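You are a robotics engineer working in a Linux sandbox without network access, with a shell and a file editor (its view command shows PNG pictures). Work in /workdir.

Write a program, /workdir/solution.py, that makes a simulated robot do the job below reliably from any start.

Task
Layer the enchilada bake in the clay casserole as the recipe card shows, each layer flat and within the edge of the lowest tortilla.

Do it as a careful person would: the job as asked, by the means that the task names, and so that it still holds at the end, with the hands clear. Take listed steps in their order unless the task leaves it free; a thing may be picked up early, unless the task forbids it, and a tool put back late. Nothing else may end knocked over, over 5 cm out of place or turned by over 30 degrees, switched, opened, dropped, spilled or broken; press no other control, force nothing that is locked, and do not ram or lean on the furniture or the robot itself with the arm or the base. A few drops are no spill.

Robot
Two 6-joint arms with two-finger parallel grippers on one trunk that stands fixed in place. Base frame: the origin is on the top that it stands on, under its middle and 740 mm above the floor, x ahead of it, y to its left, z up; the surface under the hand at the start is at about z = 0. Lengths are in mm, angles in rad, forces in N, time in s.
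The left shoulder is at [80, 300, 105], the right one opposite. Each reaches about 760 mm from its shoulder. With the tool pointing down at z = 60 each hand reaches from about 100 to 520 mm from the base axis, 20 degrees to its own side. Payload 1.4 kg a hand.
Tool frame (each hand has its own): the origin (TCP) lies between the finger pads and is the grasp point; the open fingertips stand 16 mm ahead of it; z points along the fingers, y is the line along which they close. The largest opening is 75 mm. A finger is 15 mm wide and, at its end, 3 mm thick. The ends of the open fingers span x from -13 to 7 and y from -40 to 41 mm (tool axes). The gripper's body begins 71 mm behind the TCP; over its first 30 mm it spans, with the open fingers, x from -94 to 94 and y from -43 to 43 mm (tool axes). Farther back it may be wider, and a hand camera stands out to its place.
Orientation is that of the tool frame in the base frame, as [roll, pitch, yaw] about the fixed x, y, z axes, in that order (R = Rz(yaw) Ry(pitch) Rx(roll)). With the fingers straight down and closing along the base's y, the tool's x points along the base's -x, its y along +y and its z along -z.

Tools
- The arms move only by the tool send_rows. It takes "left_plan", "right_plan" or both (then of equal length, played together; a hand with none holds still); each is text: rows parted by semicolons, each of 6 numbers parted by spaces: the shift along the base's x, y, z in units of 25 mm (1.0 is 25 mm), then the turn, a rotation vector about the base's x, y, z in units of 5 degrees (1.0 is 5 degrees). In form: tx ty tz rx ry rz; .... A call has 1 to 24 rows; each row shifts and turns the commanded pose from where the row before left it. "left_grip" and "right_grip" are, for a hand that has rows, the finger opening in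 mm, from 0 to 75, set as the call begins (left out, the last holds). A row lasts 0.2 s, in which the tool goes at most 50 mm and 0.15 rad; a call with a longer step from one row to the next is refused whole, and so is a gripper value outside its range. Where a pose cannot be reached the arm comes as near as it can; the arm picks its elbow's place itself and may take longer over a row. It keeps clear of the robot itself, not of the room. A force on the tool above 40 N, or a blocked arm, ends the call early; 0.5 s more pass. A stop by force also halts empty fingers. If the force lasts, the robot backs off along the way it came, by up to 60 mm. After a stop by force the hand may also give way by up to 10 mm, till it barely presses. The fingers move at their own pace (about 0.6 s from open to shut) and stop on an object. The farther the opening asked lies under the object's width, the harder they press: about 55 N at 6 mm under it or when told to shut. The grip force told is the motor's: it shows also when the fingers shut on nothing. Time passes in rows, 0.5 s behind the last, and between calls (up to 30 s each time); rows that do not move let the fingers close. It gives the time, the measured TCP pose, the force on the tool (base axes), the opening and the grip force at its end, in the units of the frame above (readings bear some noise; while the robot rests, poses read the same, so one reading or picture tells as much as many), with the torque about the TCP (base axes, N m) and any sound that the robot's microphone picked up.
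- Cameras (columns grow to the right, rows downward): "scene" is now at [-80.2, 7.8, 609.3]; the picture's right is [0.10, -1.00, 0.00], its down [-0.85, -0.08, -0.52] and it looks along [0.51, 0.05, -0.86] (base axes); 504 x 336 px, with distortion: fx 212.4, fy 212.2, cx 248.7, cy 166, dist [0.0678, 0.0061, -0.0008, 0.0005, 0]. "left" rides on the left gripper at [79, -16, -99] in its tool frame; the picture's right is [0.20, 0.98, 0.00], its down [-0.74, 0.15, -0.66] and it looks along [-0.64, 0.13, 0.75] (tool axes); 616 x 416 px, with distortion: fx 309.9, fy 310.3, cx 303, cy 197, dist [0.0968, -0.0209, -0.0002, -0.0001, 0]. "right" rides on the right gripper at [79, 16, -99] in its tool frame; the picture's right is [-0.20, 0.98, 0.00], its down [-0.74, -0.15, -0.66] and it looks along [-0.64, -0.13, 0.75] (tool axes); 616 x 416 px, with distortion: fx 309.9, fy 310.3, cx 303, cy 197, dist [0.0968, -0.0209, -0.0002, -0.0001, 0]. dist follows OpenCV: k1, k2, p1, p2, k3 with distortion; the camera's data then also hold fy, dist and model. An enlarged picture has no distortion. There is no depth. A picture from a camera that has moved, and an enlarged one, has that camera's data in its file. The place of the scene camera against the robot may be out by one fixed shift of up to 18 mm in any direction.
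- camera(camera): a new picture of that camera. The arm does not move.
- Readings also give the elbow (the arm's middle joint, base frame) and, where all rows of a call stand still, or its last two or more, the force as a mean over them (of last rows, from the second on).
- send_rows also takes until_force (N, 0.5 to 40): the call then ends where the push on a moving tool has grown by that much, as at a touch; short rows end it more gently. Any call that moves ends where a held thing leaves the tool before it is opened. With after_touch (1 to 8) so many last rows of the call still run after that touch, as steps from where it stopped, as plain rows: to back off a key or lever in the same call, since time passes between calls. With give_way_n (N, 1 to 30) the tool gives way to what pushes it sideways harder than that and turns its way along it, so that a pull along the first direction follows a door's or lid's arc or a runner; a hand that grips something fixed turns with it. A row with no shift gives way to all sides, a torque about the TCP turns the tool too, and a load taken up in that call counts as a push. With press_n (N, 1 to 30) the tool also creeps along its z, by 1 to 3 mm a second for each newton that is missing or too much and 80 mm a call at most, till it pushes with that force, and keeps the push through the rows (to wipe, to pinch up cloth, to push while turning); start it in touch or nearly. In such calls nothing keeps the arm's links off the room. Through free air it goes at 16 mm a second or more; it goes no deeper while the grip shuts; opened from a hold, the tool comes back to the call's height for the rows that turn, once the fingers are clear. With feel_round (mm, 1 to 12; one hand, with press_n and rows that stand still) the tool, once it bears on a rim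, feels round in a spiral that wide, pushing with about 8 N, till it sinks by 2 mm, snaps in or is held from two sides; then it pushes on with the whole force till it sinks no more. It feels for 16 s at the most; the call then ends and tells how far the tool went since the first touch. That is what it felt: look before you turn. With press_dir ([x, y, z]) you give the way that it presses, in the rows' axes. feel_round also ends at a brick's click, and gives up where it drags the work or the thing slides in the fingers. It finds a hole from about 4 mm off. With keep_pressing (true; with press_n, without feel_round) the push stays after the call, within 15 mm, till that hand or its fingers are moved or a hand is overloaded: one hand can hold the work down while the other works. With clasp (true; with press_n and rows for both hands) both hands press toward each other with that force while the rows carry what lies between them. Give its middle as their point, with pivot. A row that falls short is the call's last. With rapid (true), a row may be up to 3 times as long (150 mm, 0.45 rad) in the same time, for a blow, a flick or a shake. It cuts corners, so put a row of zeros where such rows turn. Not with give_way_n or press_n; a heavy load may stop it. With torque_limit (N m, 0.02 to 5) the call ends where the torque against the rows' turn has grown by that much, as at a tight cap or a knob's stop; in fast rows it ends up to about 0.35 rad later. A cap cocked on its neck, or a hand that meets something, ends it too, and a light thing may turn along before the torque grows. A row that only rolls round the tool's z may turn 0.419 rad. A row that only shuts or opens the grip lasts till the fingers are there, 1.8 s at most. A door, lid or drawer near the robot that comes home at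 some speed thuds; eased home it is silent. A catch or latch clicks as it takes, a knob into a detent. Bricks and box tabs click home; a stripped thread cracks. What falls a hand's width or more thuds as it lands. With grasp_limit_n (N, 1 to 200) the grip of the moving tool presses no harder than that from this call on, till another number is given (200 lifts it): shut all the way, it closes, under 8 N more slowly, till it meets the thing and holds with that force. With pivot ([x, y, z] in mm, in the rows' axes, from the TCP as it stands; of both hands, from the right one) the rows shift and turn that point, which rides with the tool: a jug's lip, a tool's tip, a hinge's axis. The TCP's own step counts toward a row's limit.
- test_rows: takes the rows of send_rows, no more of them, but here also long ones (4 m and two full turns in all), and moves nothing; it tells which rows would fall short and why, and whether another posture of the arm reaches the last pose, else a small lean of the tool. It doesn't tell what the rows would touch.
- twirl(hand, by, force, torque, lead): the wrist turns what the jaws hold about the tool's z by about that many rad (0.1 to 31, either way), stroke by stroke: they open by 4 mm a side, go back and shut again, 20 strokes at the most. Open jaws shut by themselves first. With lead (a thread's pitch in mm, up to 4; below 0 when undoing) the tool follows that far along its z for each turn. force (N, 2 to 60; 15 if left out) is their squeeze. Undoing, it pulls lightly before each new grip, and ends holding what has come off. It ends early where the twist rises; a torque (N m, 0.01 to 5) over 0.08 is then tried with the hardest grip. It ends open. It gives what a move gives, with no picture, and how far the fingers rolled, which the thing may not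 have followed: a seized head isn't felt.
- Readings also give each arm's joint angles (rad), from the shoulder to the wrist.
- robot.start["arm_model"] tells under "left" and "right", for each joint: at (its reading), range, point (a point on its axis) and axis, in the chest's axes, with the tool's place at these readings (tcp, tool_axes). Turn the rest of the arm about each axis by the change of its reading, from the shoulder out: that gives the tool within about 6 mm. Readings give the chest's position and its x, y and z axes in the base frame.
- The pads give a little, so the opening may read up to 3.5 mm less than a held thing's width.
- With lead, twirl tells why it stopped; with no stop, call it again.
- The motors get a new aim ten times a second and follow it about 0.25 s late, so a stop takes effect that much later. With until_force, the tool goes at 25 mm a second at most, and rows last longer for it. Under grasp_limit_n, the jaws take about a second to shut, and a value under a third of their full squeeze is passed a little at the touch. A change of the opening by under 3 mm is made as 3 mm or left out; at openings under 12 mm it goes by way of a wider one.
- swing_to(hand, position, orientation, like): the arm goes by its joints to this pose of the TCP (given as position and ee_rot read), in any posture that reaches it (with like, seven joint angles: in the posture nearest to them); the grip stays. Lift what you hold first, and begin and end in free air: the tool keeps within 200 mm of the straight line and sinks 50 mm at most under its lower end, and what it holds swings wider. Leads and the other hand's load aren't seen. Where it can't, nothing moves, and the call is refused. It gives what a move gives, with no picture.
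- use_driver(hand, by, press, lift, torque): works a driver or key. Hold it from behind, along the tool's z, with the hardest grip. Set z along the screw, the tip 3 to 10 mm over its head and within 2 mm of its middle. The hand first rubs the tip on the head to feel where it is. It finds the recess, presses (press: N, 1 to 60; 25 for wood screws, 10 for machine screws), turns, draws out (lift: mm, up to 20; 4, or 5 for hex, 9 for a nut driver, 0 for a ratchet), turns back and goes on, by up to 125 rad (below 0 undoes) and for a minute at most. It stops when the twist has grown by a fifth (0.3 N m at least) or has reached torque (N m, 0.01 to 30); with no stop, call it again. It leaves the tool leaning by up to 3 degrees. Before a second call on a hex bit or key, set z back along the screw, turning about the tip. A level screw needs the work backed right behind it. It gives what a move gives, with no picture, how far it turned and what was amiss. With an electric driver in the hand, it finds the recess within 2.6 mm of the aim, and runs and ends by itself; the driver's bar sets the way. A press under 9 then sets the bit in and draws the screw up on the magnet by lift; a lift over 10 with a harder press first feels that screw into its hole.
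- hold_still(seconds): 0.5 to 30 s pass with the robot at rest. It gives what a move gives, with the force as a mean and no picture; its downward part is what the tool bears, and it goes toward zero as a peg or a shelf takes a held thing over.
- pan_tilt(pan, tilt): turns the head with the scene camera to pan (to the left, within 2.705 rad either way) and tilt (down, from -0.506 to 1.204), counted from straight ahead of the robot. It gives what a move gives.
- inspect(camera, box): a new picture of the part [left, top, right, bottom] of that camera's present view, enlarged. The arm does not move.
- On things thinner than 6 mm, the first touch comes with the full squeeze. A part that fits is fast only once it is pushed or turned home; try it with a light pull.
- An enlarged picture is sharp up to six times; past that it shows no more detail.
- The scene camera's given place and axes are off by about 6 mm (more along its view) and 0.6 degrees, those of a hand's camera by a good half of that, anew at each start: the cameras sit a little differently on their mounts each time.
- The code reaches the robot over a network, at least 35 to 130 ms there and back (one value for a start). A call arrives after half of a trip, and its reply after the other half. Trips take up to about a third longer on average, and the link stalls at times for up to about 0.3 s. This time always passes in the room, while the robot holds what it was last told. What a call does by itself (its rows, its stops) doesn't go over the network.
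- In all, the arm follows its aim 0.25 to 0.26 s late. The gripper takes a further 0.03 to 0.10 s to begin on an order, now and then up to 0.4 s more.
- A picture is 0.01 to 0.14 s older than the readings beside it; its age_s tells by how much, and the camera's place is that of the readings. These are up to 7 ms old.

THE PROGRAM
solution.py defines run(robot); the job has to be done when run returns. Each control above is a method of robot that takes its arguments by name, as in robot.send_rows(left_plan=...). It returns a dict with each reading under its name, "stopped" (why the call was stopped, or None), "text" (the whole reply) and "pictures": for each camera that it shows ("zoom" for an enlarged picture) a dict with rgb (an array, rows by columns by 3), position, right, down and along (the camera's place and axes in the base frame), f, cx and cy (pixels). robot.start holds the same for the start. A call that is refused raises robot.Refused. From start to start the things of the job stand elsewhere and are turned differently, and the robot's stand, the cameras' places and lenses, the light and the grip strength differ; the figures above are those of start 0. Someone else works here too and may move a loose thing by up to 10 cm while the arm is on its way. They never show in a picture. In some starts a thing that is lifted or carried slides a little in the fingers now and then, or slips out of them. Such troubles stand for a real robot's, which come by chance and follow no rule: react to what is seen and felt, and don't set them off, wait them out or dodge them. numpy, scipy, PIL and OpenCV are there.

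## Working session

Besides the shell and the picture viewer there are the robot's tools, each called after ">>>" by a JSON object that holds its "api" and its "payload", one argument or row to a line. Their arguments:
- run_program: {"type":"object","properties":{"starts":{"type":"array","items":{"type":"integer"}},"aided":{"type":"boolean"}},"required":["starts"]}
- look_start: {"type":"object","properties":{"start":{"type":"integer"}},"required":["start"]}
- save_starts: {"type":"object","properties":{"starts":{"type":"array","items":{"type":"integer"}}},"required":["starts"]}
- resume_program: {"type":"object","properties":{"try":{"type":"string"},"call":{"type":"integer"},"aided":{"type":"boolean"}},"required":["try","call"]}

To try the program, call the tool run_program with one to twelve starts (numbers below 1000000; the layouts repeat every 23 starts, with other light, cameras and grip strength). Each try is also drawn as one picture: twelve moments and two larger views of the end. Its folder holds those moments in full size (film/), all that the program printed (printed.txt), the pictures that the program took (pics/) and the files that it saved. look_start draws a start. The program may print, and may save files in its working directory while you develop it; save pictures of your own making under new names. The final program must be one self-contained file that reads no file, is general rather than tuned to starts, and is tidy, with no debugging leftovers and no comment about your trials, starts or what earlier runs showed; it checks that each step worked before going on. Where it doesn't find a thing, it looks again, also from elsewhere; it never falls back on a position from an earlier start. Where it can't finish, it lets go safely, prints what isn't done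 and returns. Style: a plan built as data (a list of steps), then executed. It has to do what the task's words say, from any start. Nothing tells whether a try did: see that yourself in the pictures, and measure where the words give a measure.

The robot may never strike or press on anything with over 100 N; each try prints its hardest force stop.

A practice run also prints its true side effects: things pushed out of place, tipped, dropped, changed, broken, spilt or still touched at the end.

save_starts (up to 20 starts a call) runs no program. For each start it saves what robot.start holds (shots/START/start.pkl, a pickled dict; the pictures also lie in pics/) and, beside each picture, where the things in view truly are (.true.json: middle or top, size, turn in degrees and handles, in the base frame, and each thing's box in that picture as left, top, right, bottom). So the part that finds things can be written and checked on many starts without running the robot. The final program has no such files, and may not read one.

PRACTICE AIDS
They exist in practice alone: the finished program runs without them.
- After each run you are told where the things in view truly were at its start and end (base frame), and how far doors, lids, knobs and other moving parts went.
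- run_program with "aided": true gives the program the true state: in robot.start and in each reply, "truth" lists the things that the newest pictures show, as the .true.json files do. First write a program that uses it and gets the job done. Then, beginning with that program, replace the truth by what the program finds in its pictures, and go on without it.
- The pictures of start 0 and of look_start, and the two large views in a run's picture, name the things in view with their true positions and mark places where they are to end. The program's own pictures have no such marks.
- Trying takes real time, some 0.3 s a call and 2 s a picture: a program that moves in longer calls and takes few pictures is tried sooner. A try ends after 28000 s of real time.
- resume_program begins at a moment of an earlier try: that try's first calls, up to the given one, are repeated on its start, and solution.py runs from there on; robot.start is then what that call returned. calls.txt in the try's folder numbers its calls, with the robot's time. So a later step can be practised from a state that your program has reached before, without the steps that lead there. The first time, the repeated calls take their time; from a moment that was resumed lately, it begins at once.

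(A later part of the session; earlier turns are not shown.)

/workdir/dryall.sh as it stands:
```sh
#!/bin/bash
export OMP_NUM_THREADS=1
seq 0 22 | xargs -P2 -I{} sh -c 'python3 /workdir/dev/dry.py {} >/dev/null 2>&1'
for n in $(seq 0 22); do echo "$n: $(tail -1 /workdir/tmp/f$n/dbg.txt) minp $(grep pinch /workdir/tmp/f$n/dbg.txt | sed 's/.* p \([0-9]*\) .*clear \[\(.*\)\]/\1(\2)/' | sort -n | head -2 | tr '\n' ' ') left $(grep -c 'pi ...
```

```bash
cd /workdir && cp -r src old/src_ctx10 && ./dryall.sh 2>&1 | cut -c1-170
```

```text
0: end 729.4000000000246 calls 490 pics 98 cpu 19 minp 44(14) 64(30)  left 0
1: end 753.2000000000289 calls 486 pics 99 cpu 20 minp 48(17) 56(35)  left 0
2: end 740.8000000000275 calls 489 pics 98 cpu 19 minp 45(16) 45(9)  left 1
3: end 1066.8000000000825 calls 670 pics 145 cpu 30 minp 42(8) 52(29)  left 0
      1   >> layer 6, onion slice 3 of 3: no onion slice is to be seen
4: end 798.200000000037 calls 518 pics 101 cpu 19 minp 42(8) 56(22)  left 0
      1   >> layer 3, mushroom slice 3 of 3: the mushroom slice is not where it was
5: end 732.200000000026 calls 483 pics 94 cpu 16 minp 64(28) 68(7)  left 0
6: end 719.2000000000227 calls 489 pics 96 cpu 16 minp 60(39) 68(18)  left 0
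7: end 844.2000000000464 calls 556 pics 119 cpu 21 minp 42(10) 48(20)  left 1
8: end 726.8000000000243 calls 484 pics 95 cpu 18 minp 60(25) 60(26)  left 0
9: end 724.0000000000235 calls 485 pics 96 cpu 17 minp 44(13) 46(18)  left 1
10: end 770.8000000000314 calls 500 pics 100 cpu 21 minp 52(24) 60(23)  left 1
11: end 763.200000000031 calls 517 pics 106 cpu 19 minp 68(27) 68(48)  left 1
      1   >> layer 3, mushroom slice 3 of 3: the left camera can't get a view
12: end 765.6000000000307 calls 514 pics 106 cpu 23 minp 56(19) 56(20)  left 1
13: end 731.2000000000261 calls 476 pics 96 cpu 20 minp 52(26) 56(32)  left 1
14: end 766.2000000000307 calls 497 pics 97 cpu 20 minp 42(4) 64(20)  left 0
15: end 755.8000000000291 calls 499 pics 104 cpu 20 minp 50(25) 60(29)  left 1
16: end 718.6000000000229 calls 486 pics 97 cpu 19 minp 46(19) 60(37)  left 0
17: end 739.0000000000272 calls 485 pics 98 cpu 20 minp 52(24) 60(41)  left 0
18: end 735.2000000000255 calls 491 pics 98 cpu 20 minp 60(26) 60(26)  left 1
19: end 736.6000000000278 calls 488 pics 101 cpu 21 minp 56(26) 56(36)  left 0
20: end 752.4000000000284 calls 490 pics 97 cpu 19 minp 52(29) 56(18)  left 1
21: end 773.6000000000323 calls 502 pics 102 cpu 21 minp 45(18) 56(36)  left 1
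22: end 739.0000000000267 calls 479 pics 95 cpu 19 minp 56(23) 60(32)  left 1
```

```bash
cd /workdir && cat src/p7_job.py
```

```text
# ------------------------------------------------------------------------------------- the job

RECIPE = [(TORTILLA, 1), (CHEESE, 1), (MUSHROOM, 3), (TORTILLA, 1), (CHEESE, 1), (ONION, 3),
          (TORTILLA, 1), (CHEESE, 1), (JALAPENO, 3)]
SEARCH_FIRST = np.array([460.0, -300.0, 0.0])
TRIES = 8

# Stances for looking round, in degrees: the turn toward the other arm, the pitch and the roll.
ROLLS = [(0, 72, roll) for roll in (0, 55, 110, -55, -110)]
GLANCES = [[(45, 78, 0), (35, 52, 0), (10, 52, 0), (-25, 62, 0)],
           [(55, 66, 40), (25, 62, -40), (-5, 46, 40), (-20, 70, -40)]]


@dataclass
class Held:
    """What a hand holds, how, and the poses by which it was lifted."""
    arm: Arm
    kind: Kind
    hold: Hold
    lift: list


class Cook:
    """Keeps track of the table and the stack, and carries out the steps."""

    def __init__(self, robot):
        self.arms = [Arm(robot, name) for name in SIDES]
        self.room = Room(self.arms)
        self.busy = self.held = self.spot_heading = None
        self.off_centre, self.height = np.zeros(3), DISH_FLOOR
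        self.laid, self.dropped = [], False  # where the top layer's pieces lie, from the stack's middle
        self.slat_headings = {}
        self.tried, self.views = [], []  # both within the present step

    # Getting about

    def go(self, arm, goal, opening=None, load=None, pace=34):
        """Brings an arm to these joint angles, after the other one has made way."""
        if arm is not self.busy:
            self.busy = None
            for other in self.arms:
                if other is not arm:
                    self.rest(other)
            self.busy = arm
        arm.swing(route(arm, self.room, goal, max(arm.opening, opening or 0), load), pace, grip=opening)

    def rest(self, arm):
        arm.swing(route(arm, self.room, resting(arm, self.room), arm.opening), 34)

    def view(self, arm, points, distance):
        """A shot of some points, unlike the last ones of that place, with the fingers shut so that they hide little."""
        centre = points.mean(0)
        earlier = [joints for other, there, joints in self.views if other is arm and norm(there - centre) < 70]
        joints = viewpoint(arm, self.room, points, distance, earlier[-4:])
        self.views.append((arm, centre, joints))
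        self.go(arm, joints, 0)
        return arm.look()

    def glance(self, arm, stances, opening):
        shots = []
        for turn, pitch, roll in stances:
            joints = stance(arm, -arm.side * np.radians(turn), 225, 195, pitch)
            joints[5] = np.radians(roll)
            arm.swing([joints], 36, grip=opening)
            shots.append(arm.look())
        return shots

    # Finding things

    def places(self, *kinds):
        """Where either arm has seen things of these kinds, each thing once."""
        places = []
        for arm in self.arms:
            places += [place for place in map(arm.model.centre, arm.model.known(*kinds))
                       if all(norm(place - other) > 1.2 * kinds[0].radius for other in places)]
        return places

    def forget(self, kind, place):
        for arm in self.arms:
            if landmark := arm.model.nearest(kind, place, 1.3 * kind.radius):
                arm.model.drop(landmark)

    def miss(self, kind, place):
        """Notes that a thing has gone from a place, and is likely to be near it."""
        self.forget(kind, place)
        self.room.looks[norm((TABLE - place)[..., :2]) < 125] = -1

    def survey(self):
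        """Calibrates both arms, and finds the casserole, the sheets, the card and the walls."""
        views, room = [], self.room
        for first, stances in zip((True, False), GLANCES):
            for arm in self.arms:
                model, shots = arm.model, []
                if first:
                    shots = self.glance(arm, ROLLS, 75)
                    model.fit_fingers(shots, arm.opening)
                    shots = [Shot(shot.rgb, shot.joints, model.free_view(arm.opening)) for shot in shots]
                shots += self.glance(arm, stances, 0)
                for shot in 2 * shots:
                    model.move_on(shot.joints)
                    spot_rounds(model, shot, rough=True)
                views += [(model, shot) for shot in shots]
            room.dish, room.card = next(iter(self.places(DISH)), None), None
            room.card, clearness = find_card(views, room)
            if room.dish is not None and clearness > 0.25:
                break
        else:
            raise Trouble("the casserole or the recipe card is not to be seen")
        right = [view for view in views if view[0].side < 0]
        room.right_wall = -350 - find_wall(right, room, vector(150, -350, 0), vector(650, -350, 0), vector(0, -1, 0))[0]
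        room.back_wall = 500 + find_wall(right, room, vector(500, room.right_wall + 20, 0),
                                         vector(500, room.right_wall + 400, 0), vector(1, 0, 0))[0]
        room.racks = [(place, kind.radius + 24) for kind in SHEETS for place in self.places(kind)]

    def search(self, kind):
        """Looks over the least seen parts of the table till a thing of this kind is known."""
        room = self.room
        reach = np.array([norm(TABLE - arm.base) + 30 * arm.side for arm in self.arms])
        likely = room.open_table(TABLE, TABLE + 200 * UP) & (room.distance(TABLE) > 15) & (reach.min(0) > 200)
        likely = likely * np.interp(reach.min(0), [620, 700], [1, 0]) * np.interp(TABLE[..., X], [100, 350], [0.1, 1])
        for _ in range(24):
            if self.places(kind):
                return
            hint = np.mean([*self.places(*TOPPINGS), SEARCH_FIRST], 0)
            need = likely * (0.04**room.looks + 0.04 * 0.6**room.looks) * np.exp(-norm(TABLE - hint) / 200)
            cell = np.unravel_index((need * gaussian_filter(need, 3)).argmax(), need.shape)
            arm, near = self.arms[reach[:, cell[0], cell[1]].argmin()], norm(TABLE - TABLE[cell]) < 110
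            points = TABLE[near & (need > 0.15 * need[cell])]
            room.looks += 0.5 * (norm(TABLE - TABLE[cell]) < 50)
            with suppress(NoRoom):
                shot = self.view(arm, np.r_[points, ring(TABLE[cell], 25, 8)], 240)
                spot_rounds(arm.model, shot)
                spot_toppings(arm.model, shot, room, TABLE[cell], 240)
        raise Trouble(f"no {kind.name} is to be seen")

    def choose(self, kind):
        """The thing of this kind to fetch next, and the arm for it, which is shown the casserole if need be.

        A sheet close to a shoulder is held steeply and may turn in the fingers, so it serves as the lowest.
        """
        def cost(arm, place):
            reach, to_dish = norm((place - arm.base)[:2]), norm((self.room.dish - arm.base)[:2])
            failed = sum(other is arm and norm(there - place) < 30 for other, there in self.tried)
            astray = any(m.lie and m.lie.on_stack and norm(arm.model.centre(m) - place) < 22
                         for m in arm.model.known(kind))
            return (abs(reach - (150 if self.height == DISH_FLOOR else 340)) + 3 * max(reach - 540, 0)
                    + 6 * max(to_dish - 520, 0) + 400 * failed - 900 * astray
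                    + 25 * (arm is not self.busy))

        self.search(kind)
        arm, place = min(product(self.arms, self.places(kind)), key=lambda pair: cost(*pair))
        self.tried.append((arm, place))
        if not any(dish.support > 0.45 for dish in arm.model.known(DISH)):
            self.find_dish(arm)
        return arm, place

    def find_dish(self, arm):
        """Has the arm look at the casserole till it knows where that stands."""
        for distance in (270, 270, 330, 330):
            shot = self.view(arm, ring(self.room.dish, DISH.radius, 20), distance)
            if self.sight_dish(arm, shot):
                return shot
        raise Trouble("the casserole is not where it was")

    def sight_dish(self, arm, shot):
        """Whether the shot shows the casserole; notes where."""
        spot_rounds(arm.model, shot)
        dishes = sorted(arm.model.known(DISH), key=lambda dish: dish.support)
        for dish in dishes[:-1]:
            arm.model.drop(dish)
        if dishes:
            place = arm.model.centre(dishes[-1])
            if norm(place - self.room.dish) > 30:
                self.forget(DISH, self.room.dish)
            self.room.dish = place
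        return bool(dishes) and dishes[-1].support > 0.45

    def stack(self, arm):
        """The middle of the stack's top, as this arm sees it."""
        dishes = arm.model.known(DISH)
        return at_height((arm.model.centre(dishes[0]) if dishes else self.room.dish) + self.off_centre, self.height)

    # Holding

    def check_hold(self):
        arm = self.held.arm
        if arm.opening < SHEET_THICKNESS / 3 or arm.squeeze < 1:
            raise Slipped(f"the {self.held.kind.name} has slipped from the fingers")

    def bring(self, pose, pace):
        """Carries what is held to a pose over the stack, and tells by how much a new look there shifts the stack."""
        arm = self.held.arm
        aimed = self.stack(arm)
        self.go(arm, arm.model.joints(pose), load=hanging(self.held.kind), pace=pace)
        self.check_hold()
        self.sight_dish(arm, arm.look())
        if norm(self.stack(arm) - aimed) > 25:
            raise Trouble("the casserole has been moved")
        return self.stack(arm) - aimed

    def release(self, opening, spot):
        self.check_hold()
        self.held.arm.grip(opening)
        self.held = None
        self.laid.append(spot)

    # Sheets

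    def take_sheet(self, kind):
        arm, place = self.choose(kind)
        model, shots = arm.model, []
        for _ in range(2):
            shots.append(self.view(arm, ring(place, kind.radius + 35, 20), 250))
            spot_rounds(model, shots[-1])
        sheet = model.nearest(kind, place, 45)
        if sheet is None:
            self.miss(kind, place)
            raise Trouble(f"the {kind.name} is not where it was")
        row = self.places(kind)
        about = bearing(row[1] - row[0]) + np.pi / 2 if kind is CHEESE and len(row) > 1 else self.slat_headings.get(kind)
        slats = find_slats(model, shots, sheet, about)
        hold = choose_edge(arm, self.room, sheet, slats, self.stack(arm))

        self.go(arm, model.joints(hold.pose(model.centre(sheet), -SLIDE_UNDER, 20, 28)), hold.opening)
        arm.glide(hold.pose(model.centre(sheet), -SLIDE_UNDER, out=26), pace=10)
        if sheet in follow_rounds(model, arm.look()):
            raise Trouble(f"the {kind.name} has been moved")
        centre = model.centre(sheet)
        arm.creep(hold.pose(centre, -SLIDE_UNDER, out=16), tries=2)
        arm.glide(hold.pose(centre, -SLIDE_UNDER), hold.pose(centre), pace=5)
        arm.settle(hold.pose(centre), 2, 1)
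        arm.grip(0, grasp_limit_n=SHEET_FORCE)
        model.loosen(sheet, 4)
        follow_rounds(model, arm.look())
        offset = (arm.tip - model.centre(sheet)) @ spin(Z, hold.heading)[:3, :3]
        self.forget(kind, centre)
        if not SHEET_THICKNESS / 3 < arm.opening < SLAT_WIDTH / 2:
            arm.grip(hold.opening)
            arm.glide(hold.pose(centre, -SLIDE_UNDER, out=26), pace=8)
            self.miss(kind, centre)
            raise Trouble(f"the fingers missed the {kind.name}")
        self.slat_headings[kind] = slats[0]
        lift = [hold.pose(centre), *peeling(arm, self.room, kind, hold, centre)]
        self.held = Held(arm, kind, replace(hold, offset=at_height(offset - vector(SHEET_SPRING, 0, 0), 9)), lift)
        arm.glide(*lift[1:], pace=12)

    def lay_sheet(self, kind):
        arm = self.held.arm
        hold = choose_trailing(arm, self.room, kind, self.held.hold, self.stack(arm))[0]
        self.bring(trailing(kind, hold, self.stack(arm))[0], 20)
        arm.glide(*trailing(kind, hold, self.stack(arm))[1:-1], pace=9)
        follow_rounds(arm.model, arm.look())
        stack = self.stack(arm)
        arm.creep(hold.pose(stack), tries=2)
        self.release(12, np.zeros(3))
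        arm.glide(hold.pose(stack, out=27), hold.pose(stack, up=50, out=34), pace=10)

    def sight_sheet(self, kind, shot):
        """Notes whether the sheet lies on top; the lowest one sets the middle for all the others."""
        model, stack = self.busy.model, self.stack(self.busy)
        if not sheet_on_top(model, shot, kind, self.room.dish, stack):
            return
        self.laid = [np.zeros(3)]
        if self.height == DISH_FLOOR:
            sheet = model.add(replace(kind, tint=(0, 1, 0)), stack + SHEET_THICKNESS * UP)
            model.fit_rounds(shot, [sheet], (28, 20, 12, 6, 3))
            if sheet.support > 0.5:
                self.off_centre += at_height(model.centre(sheet) - self.stack(self.busy), 0)
            model.drop(sheet)

    # Toppings

    def take_topping(self, kind):
        arm, place = self.choose(kind)
        model, room = arm.model, self.room
        shot = self.view(arm, ring(place, 45, 12), 190)
        follow_rounds(model, shot)
        spot_toppings(model, shot, room, place, 140)
        topping = model.nearest(kind, place, 40)
        if topping is None:
            self.miss(kind, place)
            raise Trouble(f"the {kind.name} is not where it was")
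        if room.distance(place) < 150:
            room.card = find_card([(model, shot) for shot in arm.shots], room)[0]
        laid = [self.stack(arm) + spot + TOPPING_THICKNESS * UP for spot in self.laid]
        hold, place = choose_pinch(arm, room, topping, laid), model.centre(topping)
        self.go(arm, model.joints(hold.above(place, ABOVE_TOPPING)), min(hold.opening, 75))
        if not follow_topping(model, arm.look(), topping):
            self.miss(kind, place)
            raise Trouble(f"the {kind.name} has been moved")
        centre = model.centre(topping)
        arm.creep(hold.above(centre, 16), 10, within=2.5, tries=2)
        arm.creep(hold.pose(centre), 4, within=1.8, tries=4, lower=2)
        arm.grip(0, grasp_limit_n=PINCH_FORCE)
        self.forget(kind, centre)
        if arm.opening < 14:
            self.miss(kind, centre)
            raise Trouble(f"the fingers missed the {kind.name}")
        lift = [hold.pose(centre), hold.above(centre, ABOVE_TOPPING)]
        hold = as_if_level(replace(hold, opening=arm.opening + 12), topping, arm.tip - centre)
        self.held = Held(arm, kind, hold, lift)
        arm.glide(lift[1], pace=12, grip=arm.opening - PINCH_PLAY)

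    def lay_topping(self, kind):
        arm, room, options = self.held.arm, self.room, []
        if self.spot_heading is None:
            self.spot_heading = bearing(arm.base - room.dish)
        for spot in free_spots(self.spot_heading, self.laid):
            face = self.stack(arm) + spot + TOPPING_THICKNESS * UP
            with suppress(NoRoom):
                options.append((*choose_setting(arm, room, kind, self.held.hold, face), spot, face))
        if not options:
            raise NoRoom(f"there is no room to set the {kind.name} down")
        hold, _, spot, face = min(options, key=lambda option: option[1])
        face = face + self.bring(hold.above(face, ABOVE_STACK), 26)
        arm.glide(hold.pose(face), pace=9)
        arm.settle(hold.pose(face), 4, 1)
        self.release(hold.opening, spot)
        arm.glide(hold.above(face, ABOVE_STACK), pace=12)

    def sight_toppings(self, kind, shot):
        """Notes the toppings that lie on the stack; one that reaches over its edge is to be fetched again."""
        model, stack = self.busy.model, self.stack(self.busy)
        for sighting in sight_on_cheese(model, shot, kind, stack):
            spot = at_height(sighting.centre - stack, 0)
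            if norm((sighting.points() - stack)[:, :2]).max() < TORTILLA.radius + 1:
                self.laid += [spot] * all(norm(spot - other) > 22 for other in self.laid)
            elif model.nearest(kind, sighting.centre, 22) is None:
                stray = model.add(sighting.kind, sighting.centre, 1.0)
                stray.yaw, stray.lie = sighting.yaw, sighting.lie

    # Layers

    def sight_layer(self, kind, count):
        """Looks at the stack from up to three sides, till that many pieces of the top layer are known."""
        sight = self.sight_sheet if kind in SHEETS else self.sight_toppings
        for _ in range(3):
            if len(self.laid) < count:
                sight(kind, self.find_dish(self.busy))
        self.dropped = False

    def add_piece(self, kind, count):
        """Adds a piece to the top layer, unless that has come to this count by a drop."""
        if self.dropped:
            self.sight_layer(kind, count)
        if len(self.laid) < count:
            take, lay = (self.take_sheet, self.lay_sheet) if kind in SHEETS else (self.take_topping, self.lay_topping)
            if not self.held:
                take(kind)
            lay(kind)

    def check_layer(self, kind, count):
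        """Counts the top layer's pieces anew, and makes up for a missing topping."""
        if not self.held:
            self.laid = []
            self.sight_layer(kind, count)
        seen = len(self.laid)
        if seen < count:
            if kind in TOPPINGS:
                self.add_piece(kind, count)
            raise Trouble(f"{seen} of {count} showed on the stack")
        self.height += SHEET_THICKNESS if kind in SHEETS else TOPPING_THICKNESS
        self.laid = []

    # Troubles and the end

    def back_off(self):
        """Lifts the working hand clear after a step has gone wrong."""
        arm = self.busy
        if arm is None:
            return
        if not self.held and arm.opening < 10:
            arm.grip(14)
        for height in (50, 25, 10):
            poses = np.array([shift(vector(0, 0, height) - back * height * level(bearing(arm.tip - arm.base))) @ arm.pose
                              for back in (0, 0.4, 0.8)])
            usable = joint_room(arm.model.joints(poses)) > 0.01
            if usable.any() and arm.tip[Z] < 80:
                arm.glide(poses[usable.argmax()], pace=10)
                return

    def attempt(self, step):
        """Whether the step worked, after some tries if need be."""
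        for _ in range(TRIES):
            try:
                step.action(self, *step.arguments)
                self.tried, self.views = [], []
                return True
            except Trouble as trouble:
                print(f"{step.words}: {trouble}")
                if isinstance(trouble, Slipped) and self.held:
                    self.miss(self.held.kind, self.busy.tip)
                    self.held, self.dropped = None, True
                with suppress(Trouble):
                    self.back_off()
        return False

    def put_back(self):
        """Sets down whatever is still held, where it was taken from."""
        if self.held:
            arm, lift = self.held.arm, self.held.lift
            self.go(arm, arm.model.joints(lift[-1]), load=hanging(self.held.kind), pace=20)
            arm.glide(*raised(np.array(lift[::-1]), 3), pace=9)
            arm.grip(arm.opening + 12)
            self.held = None
            arm.glide(lift[0] @ shift([0, 0, -40]), pace=10)

    def clear_hands(self):
        for arm in self.arms:
            self.rest(arm)


@dataclass
class Step:
    words: str
    action: object
    arguments: tuple = ()


def make_plan():
    plan = [Step("look over the table", Cook.survey)]
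    for layer, (kind, count) in enumerate(RECIPE, 1):
        for piece in range(1, count + 1):
            plan.append(Step(f"layer {layer}, {kind.name} {piece} of {count}", Cook.add_piece, (kind, piece)))
        plan.append(Step(f"check layer {layer}", Cook.check_layer, (kind, count)))
    return plan


LEAVING = [Step("let go", Cook.put_back), Step("take the hands away", Cook.clear_hands)]


def run(robot):
    cook, plan = Cook(robot), make_plan()
    while plan and cook.attempt(plan[0]):
        plan.pop(0)
    plan += [step for step in LEAVING if not cook.attempt(step)]
    print("Not done: " + "; ".join(step.words for step in plan) if plan else "The bake is layered.")
```

```bash
cd /workdir && wc -l dev/*.py && cat dev/dry.py | head -150
```

```text
   31 dev/aid.py
   18 dev/aims.py
   22 dev/cal_all.py
   13 dev/calls.py
   20 dev/cam0.py
   21 dev/checks.py
   17 dev/drift.py
   18 dev/drops.py
   49 dev/dry.py
   34 dev/ds.py
   28 dev/errs.py
   52 dev/exp_ab.py
   17 dev/exp_c.py
   11 dev/exp_d.py
   20 dev/exp_e.py
   39 dev/exp_settle.py
   23 dev/fake.py
   29 dev/hang.py
   20 dev/lay1.py
   17 dev/layouts.py
   23 dev/lean.py
   25 dev/lg.py
  109 dev/lib0.py
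   35 dev/log.py
   20 dev/mid.py
   14 dev/pin.py
   35 dev/rot.py
   41 dev/rp.py
   20 dev/sheets.py
   17 dev/squeeze.py
   22 dev/stages.py
    7 dev/sub.py
   67 dev/tail.py
   31 dev/tds.py
   33 dev/weak.py
   12 dev/zooms.py
 1010 total
"""Planning-only run: kinematic robot, perception replaced by the truth."""
import sys,os,glob,pickle,time; sys.path.insert(0,'/workdir/dev')
n=int(sys.argv[1]); os.makedirs(f'/workdir/tmp/f{n}',exist_ok=True); os.chdir(f'/workdir/tmp/f{n}')
exec(''.join(open(f).read() for f in sorted(glob.glob('/workdir/src/p*.py'))+['/workdir/dev/log.py','/workdir/dev/tail.py']))
from fake import Fake
T=[t for t in pickle.load(open('/workdir/tmp/layouts.pkl','rb'))[n%23]]
rng=np.random.default_rng(n)
KINDS={'tort':TORTILLA,'chee':CHEESE,'cass':DISH,'mush':MUSHROOM,'onio':ONION,'jala':JALAPENO}
W=[(k,np.array(t['centre'],float),np.radians(t.get('yaw',0))) for t in T for s,k in KINDS.items() if s in t['name']]
W=[(k,at_height(c,k.height) if k in ROUNDS else c+5*UP,y) for k,c,y in W]
for k in TOPPINGS:
    if sum(w[0] is k for w in W)<3: W.append((k,[w[1] for w in W if w[0] is DISH][0]*[1,1,0]+[150,-330,10],0.))
dish=[c for k,c,y in W if k is DISH][0]; dx,dy=(-90,-350) if dish[1]<-100 else (0,-100) if dish[1]<80 else (0,0)
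def see(m,shot,kinds,far):
    cam=m.camera(shot.joints); out=[]
    for k,c,y in W:
        if k in kinds and lookup(shot.free,m.project(cam,ring(c,k.radius,12))).mean()>.5 and norm(c-place_of(cam))<far:
            l=m.nearest(k,c,5) or m.add(k,c); l.yaw,l.support=y,1; out.append(l)
    return out
def spot_rounds(m,shot,rough=False): see(m,shot,ROUNDS,450)
def follow_rounds(m,shot): return []
def spot_toppings(m,shot,room,c,half,step=1):
    v=TopView(m,shot,at_height(c,14),half,4,.3); v.seen&=room.open_table(v.places,v.eye); room.looks+=v.shows_well(TABLE); out=[]
    for k,p,y in W:
        if k in TOPPINGS and lookup(v.seen,(ring(p,k.radius,12)-v.places[0,0])[:,1::-1]/4).mean()>.8 and (v.eye-p)[2]>.45*norm(v.eye-p):
            l=m.nearest(k,p,5) or m.add(k,p); l.yaw,l.support,l.lie=y,1,lie_of(p); out.append(l)
    return out
def follow_topping(*a): return True
def lie_of(p):
    b=np.array(([t for t in T if 'board' in t['name']]+[dict(centre=[470,-220,4])])[0]['centre']); t=min(T,key=lambda t:norm(t['centre']-p+5*UP)); d=abs(p-b)[:2]-[87.5,120]; i=d.argmax()
    up=bearing(np.eye(3)[i]*(b-p)); return Lie(up,d[i]+5*np.sin(np.radians(t.get('tilt',0))),np.radians(t.get('tilt',0)),p[2])
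def find_card(v,r): return shift([*{0:(550,130),1:(546,36),3:(502,-206),6:(544,154),7:(554,149),9:(547,150),10:(541,44)}.get(n%23,(545+dx,126+dy)),0]),1
def find_wall(v,r,a,b,o): return ((-350-(-475+dy)) if o[1] else 250+dx*2/3),1
def find_slats(m,sh,l,about):
    rack=[t for t in T if ('long' if l.kind is CHEESE else 'square') in t['name']]
    if l.kind is TORTILLA:
        P=sorted(W0,key=lambda p:p[0]); a,b=sorted(P[:2],key=lambda p:p[1]); i=np.argmin([norm(p-m.centre(l)) for p in (a,b,P[2])])
        return (np.radians(rack[0]['yaw']+90) if rack else bearing(b-a)-np.pi/2-np.radians(4)),(-5,4,0)[i]
    return (np.radians(rack[0]['yaw']+90) if rack else 0.),rng.uniform(-22,22)
W0=[c for k,c,y in W if k is TORTILLA]
if os.environ.get('TORT'): RECIPE[:]=[(TORTILLA,1)]*3
Calibration.fit_fingers=lambda *a:None; Calibration.fit_rounds=lambda *a:None
_f=Cook.forget
def forget(c,k,p):
    if c.busy.tip[Z]<30: W[:]=[w for w in W if not(w[0] is k and norm(w[1]-p)<10)]
    _f(c,k,p)
Cook.forget=forget
Cook.sight_sheet=Cook.sight_toppings=lambda c,k,s: setattr(c,'laid',[UP]*3)
run(Fake(n))
```

```bash
cd /workdir && cat src/p5_room.py; grep -n ">>" -B12 tmp/f3/dbg.txt | cut -c1-200 | head -60
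```

```text
# ------------------------------------------------------------------------------------ planning

def outside(*beyond):
    """The distance from a box, given how far a point lies beyond each of its sides; below 0 inside."""
    return np.sqrt((np.maximum(beyond, 0)**2).sum(0)) + np.minimum(np.max(beyond, 0), 0)


@dataclass
class Room:
    """What the arms have to keep clear of: the casserole, the card, the walls, the low things and each other."""
    arms: list
    dish: np.ndarray = None
    card: np.ndarray = None
    back_wall: float = np.inf
    right_wall: float = -np.inf
    racks: list = field(default_factory=list)
    looks: np.ndarray = field(default_factory=lambda: np.zeros(TABLE.shape[:2]))

    def on_card(self, points):
        """Points in the card's frame: x into its face, z up along it."""
        face = self.card @ spin(Y, CARD_LEAN)
        return (points - place_of(face)) @ face[:3, :3]

    def distance(self, points):
        """How far each point is from the nearest tall thing, below 0 inside it."""
        gaps = [self.back_wall - points[..., X], points[..., Y] - self.right_wall]
        if self.dish is not None:
            out = norm(points[..., :2] - self.dish[:2])
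            inner = np.interp(points[..., Z], [DISH_FLOOR, DISH.height], [DISH_FLOOR_RADIUS, DISH.radius - RIM_WIDTH])
            gaps.append(outside(np.maximum(inner - out, out - DISH.radius), points[..., Z] - DISH.height))
        if self.card is not None:
            local = self.on_card(points)
            before, past = -local[..., X], abs(local[..., Y]) - CARD_WIDTH / 2
            over = points[..., Z] - CARD_HEIGHT * np.cos(CARD_LEAN)
            gaps += [outside(abs(before + 8) - 8, past, over), outside(before, past + CARD_OVERHANG, over)]
        return np.min(gaps, 0)

    def headroom(self, points):
        """How far each point is from the slate, the racks and the toppings."""
        mounds = self.racks + [(arm.model.centre(m), m.kind.radius) for arm in self.arms
                               for m in arm.model.known(*TOPPINGS)]
        gap = points[..., Z] - SLATE_HEIGHT
        near = points[..., Z] < 60
        low = points[near]
        gap[near] = np.min([gap[near], *(np.maximum(norm(low[:, :2] - top[:2]) - radius, low[:, Z] - top[Z])
                                         for top, radius in mounds)], 0)
        return gap

    def hides(self, points, eye):
        """Which of the points can't be seen from there for the card or the casserole."""
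        hidden = np.zeros(np.broadcast_shapes(points.shape, eye.shape)[:-1], bool)
        if self.card is not None:
            near, far = self.on_card(eye), self.on_card(points)
            crossing = far + (near - far) * far[..., :1] / (far[..., :1] - near[..., :1] + 1e-9)
            hidden |= (far[..., X] > -3) & (abs(crossing[..., Y]) < CARD_WIDTH / 2 + 6) & (crossing[..., Z] < CARD_HEIGHT)
        if self.dish is not None:
            crossing = points + (eye - points) * (DISH.height - points[..., 2:]) / (eye[..., 2:] - points[..., 2:])
            hidden |= (norm(crossing[..., :2] - self.dish[:2]) < DISH.radius) & (points[..., Z] < DISH.height)
        return hidden

    def open_table(self, points, eye):
        """Which of the points lie on a part of the table that can be seen from there."""
        off_racks = np.all([norm(points[..., :2] - top[:2]) > radius for top, radius in self.racks], 0)
        return (self.distance(points) > 0) & ~self.hides(points, eye) & off_racks

    def clearance(self, arm, q, opening, low=False, load=None):
        """How much room the arm has at each set of joint readings, in mm; below 0 where it can't go.

        With low, the fingers may be down among the low things, and the hand close over them. load
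        holds points of what hangs from the fingertips.
        """
        result = np.full(q.shape[:-1], -np.inf)
        within = joint_room(q) > 0
        q = q[within]
        links = arm.model.links(q)
        fingers, body = (carry(links[-1], points) for points in hand_shape(arm.side, opening))
        if load is not None:
            body = np.concatenate([body, tip_of(links[-1])[:, None] + load], 1)
        hand, balls = np.concatenate([fingers, body], 1), housings(links)
        gaps = [self.distance(hand).min(1), (self.distance(balls) - HOUSING_RADII).min(1),
                (self.headroom(body) + SLATE_HEIGHT if low else self.headroom(hand)).min(1),
                self_clearance(arm.side, q, opening),
                250 * joint_room(q), 70 * (q[:, 2] - ELBOW_LEAST)]
        for other in self.arms:
            if other is not arm:
                spine = place_of(np.array(arm_links(other.side, other.joints)))
                gaps += [from_segment(np.concatenate([body, balls], 1), a, b).min(1) - girth
                         for a, b, girth in zip(spine, spine[1:], (90, 110, 120, 160))]
        result[within] = np.min(gaps, 0)
        return result

    def pose_clearance(self, arm, poses, opening, low=False, load=None):
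        return self.clearance(arm, arm.model.joints(poses), opening, low, load)


def raised(poses, height):
    return shift(UP * height) @ poses


def stance(arm, heading, reach, height, pitch):
    """Joint angles that hold the fingertips straight out from the shoulder."""
    return arm.model.joints(tip_pose(at_height(arm.base + np.asarray(reach)[..., None] * level(heading), height),
                                     heading, np.radians(pitch)))


def route(arm, room, goal, opening, load=None):
    """Stations on a short and clear way to these joint angles."""
    if joint_room(goal) < 0:
        raise NoRoom(f"the {arm.name} arm does not reach there")
    ends = np.array([arm.joints, goal])
    wanted = min(18, room.clearance(arm, ends, opening, load=load).min() - 2)
    if room.clearance(arm, np.linspace(*ends, 24), opening, load=load).min() >= wanted:
        return [goal]
    heading, posture, roll = grid(-arm.side * np.linspace(*ends[:, 0], 3), range(3), [*ends[:, 5], 0])
    hubs = stance(arm, heading, *np.array([[260, 205, 68], [340, 185, 72], [210, 150, 82]])[posture].T)
    hubs[:, 5] = roll
    above = [arm.model.joints(raised(arm.model.tool(ends), height)) for height in (30, 75)]
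    stations = np.concatenate([*above, hubs])
    stations = np.r_[ends, stations[room.clearance(arm, stations, opening, load=load) >= wanted]]
    a, b = np.triu_indices(len(stations), 1)
    clear = room.clearance(arm, np.linspace(stations[a], stations[b], 14), opening, load=load).min(0)
    costs = np.zeros((len(stations),) * 2)
    costs[a, b] = np.where(clear >= min(wanted, 6),
                           0.5 + norm(stations[a] - stations[b]) + 0.4 * np.maximum(wanted - clear, 0), 0)
    onward = dijkstra(costs, directed=False, indices=1, return_predecessors=True)[1]
    if onward[0] < 0:
        raise NoRoom(f"the {arm.name} arm has no clear way")
    way = [onward[0]]
    while way[-1] != 1:
        way.append(onward[way[-1]])
    return list(stations[way])


def viewpoint(arm, room, points, distance, unlike):
    """Joint angles from which the hand camera has a steep, open view of the points, unlike some earlier ones."""
    centre = points.mean(0)
    width, height = arm.model.lens.size
    turn, pitch, roll, column, far = grid(np.radians([-70, -35, 0, 35, 70]), np.radians(np.arange(45, 110, 9)),
                                          np.radians(np.arange(-108, 109, 24)), [0.2, 0.35, 0.5, 0.65, 0.8], [1, 1.3, 1.6])
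    tools = tip_pose(np.zeros(3), bearing(centre - arm.base) + turn, pitch, roll)
    cameras = tools @ arm.model.mounted()
    spots = np.c_[column * width, (0.2 + 0.4 * abs(column - 0.5)) * height]
    rays = np.einsum("nij,nj->ni", cameras[:, :3, :3], arm.model.lens.rays(spots))
    eyes = centre - (far * distance)[:, None] * rays
    poses = shift(eyes - place_of(cameras)) @ tools
    joints = arm.model.joints(poses)
    usable = room.clearance(arm, joints, 0) > 22
    if not usable.any():
        raise NoRoom(f"the {arm.name} camera can't get a view")
    shown = lookup(arm.model.free_view(0), arm.model.project(poses[usable] @ arm.model.mounted(), points))
    shown &= ~room.hides(points, eyes[usable, None])
    joints = joints[usable]
    score = 2 * shown.mean(-1) - 2 * rays[usable, Z] - 0.8 * far[usable] - 0.12 * norm(joints - arm.joints)
    for earlier in unlike:
        score += 0.6 * np.minimum(norm(joints - earlier), 1.0)
    return joints[score.argmax()]


def resting(arm, room):
    """Joint angles at which the arm is drawn in and turned out of the other one's way."""
    options = stance(arm, arm.side * np.radians(np.arange(45, -20, -5)), 215, 160, 76)
    return options[np.minimum(room.clearance(arm, options, arm.opening), 22).argmax()]
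63-== layer 6, onion slice 1 of 3 t 421 cpu 10
64-   pinch right [362,-583,18] on[0,0,0] tilt [0,0] turn 178 hd 325 p 72 r 0 off [0.1,0.0,-7.3] w 40 clear [78]
65-   grip 0 -> 25.0 tip [361.2,-582.2,7.4] hd -34 p 72 5
66-   held [-1.1,0.0,-10.6] 20.5
67-   grip 37 -> 37.0 tip [276.3,-235.8,34.8] hd -6 p 72 5
68-== layer 6, onion slice 2 of 3 t 452 cpu 11
69-   card 1
70-   pinch right [304,-752,10] on[0,0,0] tilt [0,0] turn 1 hd 260 p 56 r 0 off [5.5,0.0,-5.9] w 40 clear [22]
71-   grip 0 -> 25.0 tip [303.3,-755.9,0.2] hd -100 p 56 5
72-   held [3.9,0.0,-9.8] 20.5
73-   grip 37 -> 37.0 tip [258.7,-183.5,35.3] hd 6 p 56 5
74-== layer 6, onion slice 3 of 3 t 491 cpu 12
75:  >> layer 6, onion slice 3 of 3: no onion slice is to be seen
--
112-   held [12.2,0.0,-9.4] 20.5
113-   grip 37 -> 37.0 tip [266.9,-186.7,49.6] hd -12 p 42 5
114-== layer 9, jalapeno ring 3 of 3 t 1019 cpu 29
115-   pinch right [496,-675,18] ja[0,0,0] tilt [0,0] turn 100 hd 320 p 60 r 0 off [4.1,0.0,-6.2] w 45 clear [33]
116-   grip 0 -> 25.0 tip [499.0,-680.3,10.8] hd -41 p 60 5
117-   held [5.7,0.0,-7.2] 20.5
118-   grip 37 -> 37.0 tip [226.3,-231.4,52.2] hd -18 p 60 5
119-== check layer 9 t 1058 cpu 30
120-   laid [0,0] [0,0] [0,0] views 1 strays 0
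121-   RESULT dish [0,0] off [0.0,0.0] h 49.0
122-== let go t 1063 cpu 30
123-== take the hands away t 1063 cpu 30
124:  >> The bake is layered.
```

```bash
cd /workdir && cat src/p1_geometry.py src/p3_arm.py
```

```text
"""Layers the enchilada bake in the clay casserole, in the order of the recipe card.

The joint readings are a few degrees off, so each arm calibrates itself against the round
things that its hand camera sees, and looks again before every grasp and every placing.
Lengths are in mm and angles in rad, unless a name or a comment says degrees.
"""
from contextlib import suppress
from dataclasses import dataclass, field, replace
from itertools import product

import cv2
import numpy as np
from numpy.lib.stride_tricks import sliding_window_view
from scipy.ndimage import gaussian_filter, map_coordinates, maximum_filter, uniform_filter1d
from scipy.sparse.csgraph import dijkstra
from scipy.spatial.transform import Rotation


class Trouble(Exception):
    """A step did not work out."""


# ------------------------------------------------------------------------------------ geometry

X, Y, Z = range(3)
UP = np.array([0.0, 0.0, 1.0])
SIDES = {"left": 1.0, "right": -1.0}
JOINT_RANGE = np.array([[-2.583, 3.019], [-1.536, 2.059], [0.035, 3.054],
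                        [-1.536, 1.536], [0.035, 3.107], [-2.059, 2.059]])
ELBOW_LEAST = 0.38
WRIST_TO_TCP = np.array([44.0, 0.0, 166.3])
TIP = np.array([0.0, 0.0, 16.0])


def vector(x, y, z):
    return np.stack(np.broadcast_arrays(x, y, z), -1).astype(float)


def level(heading):
    return vector(np.cos(heading), np.sin(heading), 0)


def at_height(point, z):
    return vector(point[..., X], point[..., Y], z)


def norm(v):
    return np.linalg.norm(v, axis=-1)


def bearing(v):
    return np.arctan2(v[..., Y], v[..., X])


def ring(centre, radius, count=72):
    return centre + np.reshape(radius, (-1, 1)) * level(np.arange(count) * 2 * np.pi / count)


def from_segment(points, a, b):
    """Distances of points from the straight piece between a and b."""
    a, along = a[..., None, :], (b - a)[..., None, :]
    part = np.clip(((points - a) * along).sum(-1) / (along**2).sum(-1), 0, 1)
    return norm(points - a - part[..., None] * along)


def grid(*axes):
    return [a.ravel() for a in np.meshgrid(*axes, indexing="ij")]


def shift(offset):
    """Poses are 4 x 4 matrices; this and the following functions also take stacks of them."""
    offset = np.asarray(offset, float)
    pose = np.broadcast_to(np.eye(4), offset.shape[:-1] + (4, 4)).copy()
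    pose[..., :3, 3] = offset
    return pose


def spin(axis, angle):
    pose = shift(np.zeros(np.shape(angle) + (3,)))
    a, b = (axis + 1) % 3, (axis + 2) % 3
    pose[..., a, a] = pose[..., b, b] = np.cos(angle)
    pose[..., b, a], pose[..., a, b] = np.sin(angle), -np.sin(angle)
    return pose


def make_pose(position, axes):
    pose = shift(position)
    pose[:3, :3] = axes
    return pose


def place_of(pose):
    return pose[..., :3, 3]


def carry(pose, points):
    return points @ np.swapaxes(pose[..., :3, :3], -1, -2) + place_of(pose)[..., None, :]


def tip_pose(tip, heading, pitch, roll=0.0, lean=0.0):
    """The tool with the middle of its fingertips at tip, pointing along heading, pitch below level."""
    return (shift(tip) @ spin(Z, heading) @ spin(Y, pitch) @ spin(X, roll)
            @ spin(Y, np.pi / 2 - np.asarray(lean)) @ shift(-TIP))


def tip_of(pose):
    return place_of(pose @ shift(TIP))


def arm_base(side):
    return np.array([60.0, 300.0 * side, 105.0])


def arm_links(side, q):
    """Poses of the shoulder, the elbow, the two wrist joints and the tool."""
    shoulder = shift(arm_base(side)) @ spin(Z, -side * q[..., 0]) @ shift([20, 0, 0]) @ spin(Y, q[..., 1])
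    elbow = shoulder @ shift([0, 0, 264]) @ spin(Y, q[..., 2] - np.pi / 2)
    wrist = elbow @ shift([245, 0, 60]) @ spin(Y, q[..., 3])
    hand = wrist @ shift([74, 0, 0]) @ spin(Z, side * (q[..., 4] - np.pi / 2))
    tool = hand @ spin(X, -side * q[..., 5]) @ spin(Y, np.pi / 2) @ shift(WRIST_TO_TCP)
    return shoulder, elbow, wrist, hand, tool


def tool_pose(side, q):
    return arm_links(side, q)[-1]


def solve_joints(side, pose):
    """Joint angles for a tool pose; NaN where it is too far away."""
    upper, fore = 264.0, np.hypot(245, 60)
    hand = place_of(pose @ shift(-WRIST_TO_TCP)) - arm_base(side)
    yaw = bearing(hand)
    local = spin(Z, -yaw) @ pose
    sway = np.arcsin(np.clip(local[..., Y, Z], -1, 1))
    dip = np.arctan2(-local[..., Z, Z], local[..., X, Z])
    out = norm(hand[..., :2]) - 20 - 74 * np.cos(dip)
    high = hand[..., Z] + 74 * np.sin(dip)
    span = np.hypot(out, high)
    with np.errstate(invalid="ignore"):
        lift = np.arctan2(out, high) - np.arccos((upper**2 + span**2 - fore**2) / (2 * upper * span))
    slope = np.arctan2(upper * np.cos(lift) - high, out - upper * np.sin(lift)) + np.arctan2(60, 245)
    rest = spin(Z, -sway) @ spin(Y, -dip) @ local
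    return np.stack([-side * yaw, lift, slope - lift + np.pi / 2, dip - slope, np.pi / 2 + side * sway,
                     -side * np.arctan2(rest[..., Z, Y], rest[..., Y, Y])], -1)


def joint_room(q):
    """How far the tightest joint is from its stop; below 0 where the pose can't be reached."""
    room = np.minimum(q - JOINT_RANGE[:, 0], JOINT_RANGE[:, 1] - q).min(-1)
    return np.nan_to_num(room, nan=-1.0)


def gravity_load(side, q):
    """The weight's moment (kg m) about the shoulder, the elbow and the two wrist joints."""
    links = arm_links(side, q)
    places = np.stack([place_of(link) for link in links], -2) / 1000
    mass = np.array([0.0, 1.0, 0.55, 0.55, 0.25])
    axes = [link[..., :3, Y] for link in links[:3]] + [side * links[3][..., :3, Z]]
    levers = [mass[j:] @ (places[..., j:, :] - places[..., j, None, :]) for j in range(4)]
    return np.stack([(np.cross(lever, -UP) * axis).sum(-1) for lever, axis in zip(levers, axes)], -1)


FINGER_OUTLINE = np.array([[-45, 2.2, -27], [-18, 0, 1.4], [-5.2, -0.2, 15.3], [5.5, -0.4, 14.6],
                           [5.7, 2.4, 15.9], [5.6, 7.5, -11], [5.6, 23, -48]])


def on_finger(points, sign, opening):
    """Points given from a finger's inner face, in the tool's frame."""
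    return (points + [0, opening / 2, 0]) * [1, sign, 1]


def subdivide(corners, step):
    pieces = [np.linspace(a, b, int(norm(b - a) // step) + 3)[1:-1] for a, b in zip(corners, corners[1:])]
    return np.concatenate(pieces)


def hand_shape(side, opening):
    """Points on the fingers, and points on the rest of the hand, in the tool's frame."""
    finger = np.r_[FINGER_OUTLINE, subdivide(FINGER_OUTLINE, 14), [[-18, 5, 1], [-45, 12, -27], [-70, 13, -44]]]
    fingers = np.concatenate([on_finger(finger, sign, opening) for sign in (-1, 1)])
    plate = np.r_[vector(*grid(np.linspace(-96, 10, 6), [-44, 44], [-58, -80])),
                  vector(*grid([-96, 10], [-15, 15], [-58, -92]))]
    wrist = np.concatenate([ring(np.array([-44, 0, z]), 31, 8) for z in (-105, -135, -170)])
    camera = np.array([[90, 0, -92], [104, 0, -109], [88, 0, -124], [72, 0, -106]])
    camera = np.r_[camera + [0, 12, 0], camera - [0, 12, 0], [[20, 0, -115], [50, 0, -110]]] - [0, 17 * side, 0]
    return fingers, np.r_[plate, wrist, camera]


HOUSING_RADII = np.array([57.0, 52.0, 42.0, 49.0, 47.0, 45.0])


def housings(links):
    """Middles of the balls that cover the elbow, the forearm and the wrist."""
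    return np.concatenate([carry(links[1], np.array([[0, 0, 0], [0, 0, 60], [120, 0, 60]])),
                           carry(links[2], np.array([[0, 0, 0], [74, 0, 0], [74, 0, 55]]))], -2)


def self_clearance(side, q, opening):
    """How far the hand keeps from its own arm's foot and upper arm."""
    links = arm_links(side, q)
    hand = carry(links[-1], np.concatenate(hand_shape(side, opening)))
    foot, wing = at_height(arm_base(side), 0), np.array([0, 80, 0])
    return np.min([from_segment(hand, foot, arm_base(side)) - 78, from_segment(hand, foot - wing, foot + wing) - 63,
                   from_segment(hand, place_of(links[0]), place_of(links[1])) - 42], (0, -1))


# -------------------------------------------------------------------------------------- motion

class Stopped(Trouble):
    """A move ended early."""


class NoRoom(Trouble):
    """A move can't be planned."""


class Slipped(Trouble):
    """What the fingers held is gone."""


def eased(count):
    """Shares of a move, row by row, that begin and end gently."""
    t = np.arange(1, count + 1) / count
    return t - 0.6 * np.sin(2 * np.pi * t) / (2 * np.pi)


def pose_step(a, b):
    """The shift and the turn from one pose to the next, in the base's axes."""
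    turn = Rotation.from_matrix(b[:3, :3] @ a[:3, :3].T).as_rotvec()
    return place_of(b) - place_of(a), turn


def between(a, b, shares):
    move, turn = pose_step(a, b)
    return np.array([make_pose(place_of(a) + share * move, Rotation.from_rotvec(share * turn).as_matrix() @ a[:3, :3])
                     for share in shares])


class Arm:
    """Moves one arm to true poses, making up for its errors and its joints' friction."""

    FRICTION = np.array([0.005, 0.012, 0.011, 0.008, 0.008, 0.007])
    LEVER = np.array([350, 400, 350, 240, 170, 45])

    def __init__(self, robot, name):
        self.robot, self.name, self.side = robot, name, SIDES[name]
        self.base = arm_base(self.side)
        self.read(robot.start)
        self.aim, self.shots = self.joints, []
        self.lags = np.array([-self.FRICTION, self.FRICTION])
        self.model = Calibration(self.side, self.joints, robot.start["pictures"][name])

    def read(self, reply):
        axes = Rotation.from_euler("xyz", reply[f"{self.name}_ee_rot"]).as_matrix()
        self.joints = solve_joints(self.side, make_pose(reply[f"{self.name}_position"], axes))
        if np.isnan(self.joints).any():
            self.joints = np.delete(reply[f"{self.name}_joint angles"], 2)
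        self.opening = float(reply[f"{self.name}_gripper_width"])
        self.squeeze = float(reply[f"{self.name}_gripper_force"])

    @property
    def pose(self):
        return self.model.tool(self.joints)

    @property
    def tip(self):
        return tip_of(self.pose)

    def send(self, aims, grip=None, **options):
        aims = np.clip(aims, JOINT_RANGE[:, 0] + 0.004, JOINT_RANGE[:, 1] - 0.004)
        poses = tool_pose(self.side, np.r_[[self.aim], aims])
        rows = []
        for a, b in zip(poses, poses[1:]):
            move, turn = pose_step(a, b)
            parts = int(max(norm(move) / 48, norm(turn) / 0.145)) + 1
            rows += [" ".join(f"{v:.4f}" for v in np.r_[move / 25, np.degrees(turn) / 5] / parts)] * parts
        if grip is not None:
            options[f"{self.name}_grip"] = float(grip)
        for first in range(0, len(rows), 24):
            options[f"{self.name}_plan"] = ";".join(rows[first:first + 24])
            try:
                reply = self.robot.send_rows(**options)
            except self.robot.Refused as refusal:
                self.aim = self.joints
                raise Stopped(refusal) from refusal
            self.read(reply)
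            if reply["stopped"]:
                self.aim = self.joints
                raise (Slipped if "left the tool" in reply["stopped"] else Stopped)(reply["stopped"])
            if "out of reach" in reply["text"]:
                self.aim = self.joints
                raise Stopped(f"the {self.name} arm fell short")
        self.aim = aims[-1]

    def friction(self):
        """The joints' mean lag behind their aims, and what friction adds to it either way."""
        return self.lags.mean(0), np.maximum((self.lags[1] - self.lags[0]) / 2, self.FRICTION / 2)

    def follow(self, path, **options):
        """Goes through these joint angles, a row each, aiming past them by the friction."""
        if np.isnan(path).any():
            raise Trouble(f"the {self.name} arm does not reach there")
        mean, friction = self.friction()
        load = np.clip((self.aim - self.joints - mean) / friction, -1, 1)
        aims = []
        for q, step in zip(path, np.diff(np.r_[[self.joints], path], axis=0)):
            load = np.clip(load + step / 0.0015, -1, 1)
            aims.append(q + mean + load * friction)
        self.send(np.array(aims), **options)

    def glide(self, *poses, pace=15.0, pause=0, **options):
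        """Goes in straight lines through the poses, at about pace mm a row, and pauses for some rows."""
        corners = [self.pose, *poses]
        lengths = [max(norm(move), 200 * norm(turn), 1e-6) for move, turn in map(pose_step, corners, corners[1:])]
        ends = np.cumsum(lengths)
        way = []
        for gone in eased(int(ends[-1] // pace) + 1) * ends[-1]:
            leg = min(np.searchsorted(ends, gone), len(poses) - 1)
            way.extend(between(corners[leg], corners[leg + 1], [1 - (ends[leg] - gone) / lengths[leg]]))
        self.follow(self.model.joints(np.array(way + pause * way[-1:])), **options)

    def joint_path(self, start, end, pace):
        change = end - start
        fine = tool_pose(self.side, np.linspace(start, end, 20))
        length = norm(np.diff(place_of(fine), axis=0)).sum()
        turn = sum(norm(pose_step(a, b)[1]) for a, b in zip(fine, fine[1:]))
        count = int(max(length / pace, max(turn, abs(change).max()) * 280 / pace)) + 1
        return start + eased(count)[:, None] * change

    def swing(self, stations, pace=28.0, **options):
        """Goes by its joints through the stations, in free air, and learns how far they lag."""
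        stations = [self.joints, *stations]
        self.follow(np.concatenate([self.joint_path(a, b, pace) for a, b in zip(stations, stations[1:])]), **options)
        moved = np.outer([-1, 1], stations[-1] - stations[-2]) > 0.08
        self.lags += 0.25 * moved * np.clip(self.aim - self.joints - self.lags, -0.012, 0.012)

    def settle(self, pose, within=1.5, tries=3, lower=0.0):
        """Nudges the joints that friction has left short of the pose; the tips may stay that much lower."""
        goal = self.model.joints(pose)
        mean, friction = self.friction()
        for _ in range(tries):
            off = self.tip - tip_of(pose)
            if norm(off - np.clip(off[Z], -lower, 0) * UP) < within:
                return
            short = goal - self.joints
            way = np.sign(short)
            push = np.clip((self.aim - self.joints - mean) * way, 0.9 * friction, 2.2 * friction)
            nudge = (abs(short) * self.LEVER > 0.45 * within) * (goal + mean + way * push - self.aim)
            self.send(self.aim + np.outer([0.5, 1, 1, 1], nudge))

    def creep(self, pose, pace=6.0, **leeway):
        self.glide(pose, pace=pace, pause=1)
        self.settle(pose, **leeway)

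    def grip(self, opening, **options):
        self.send([self.aim] * 2, grip=opening, **options)

    def look(self):
        self.send([self.aim])
        picture = self.robot.camera(camera=self.name)["pictures"][self.name]
        self.model.move_on(self.joints)
        self.shots = self.shots[-29:] + [Shot(picture["rgb"], self.joints, self.model.free_view(self.opening))]
        return self.shots[-1]
```

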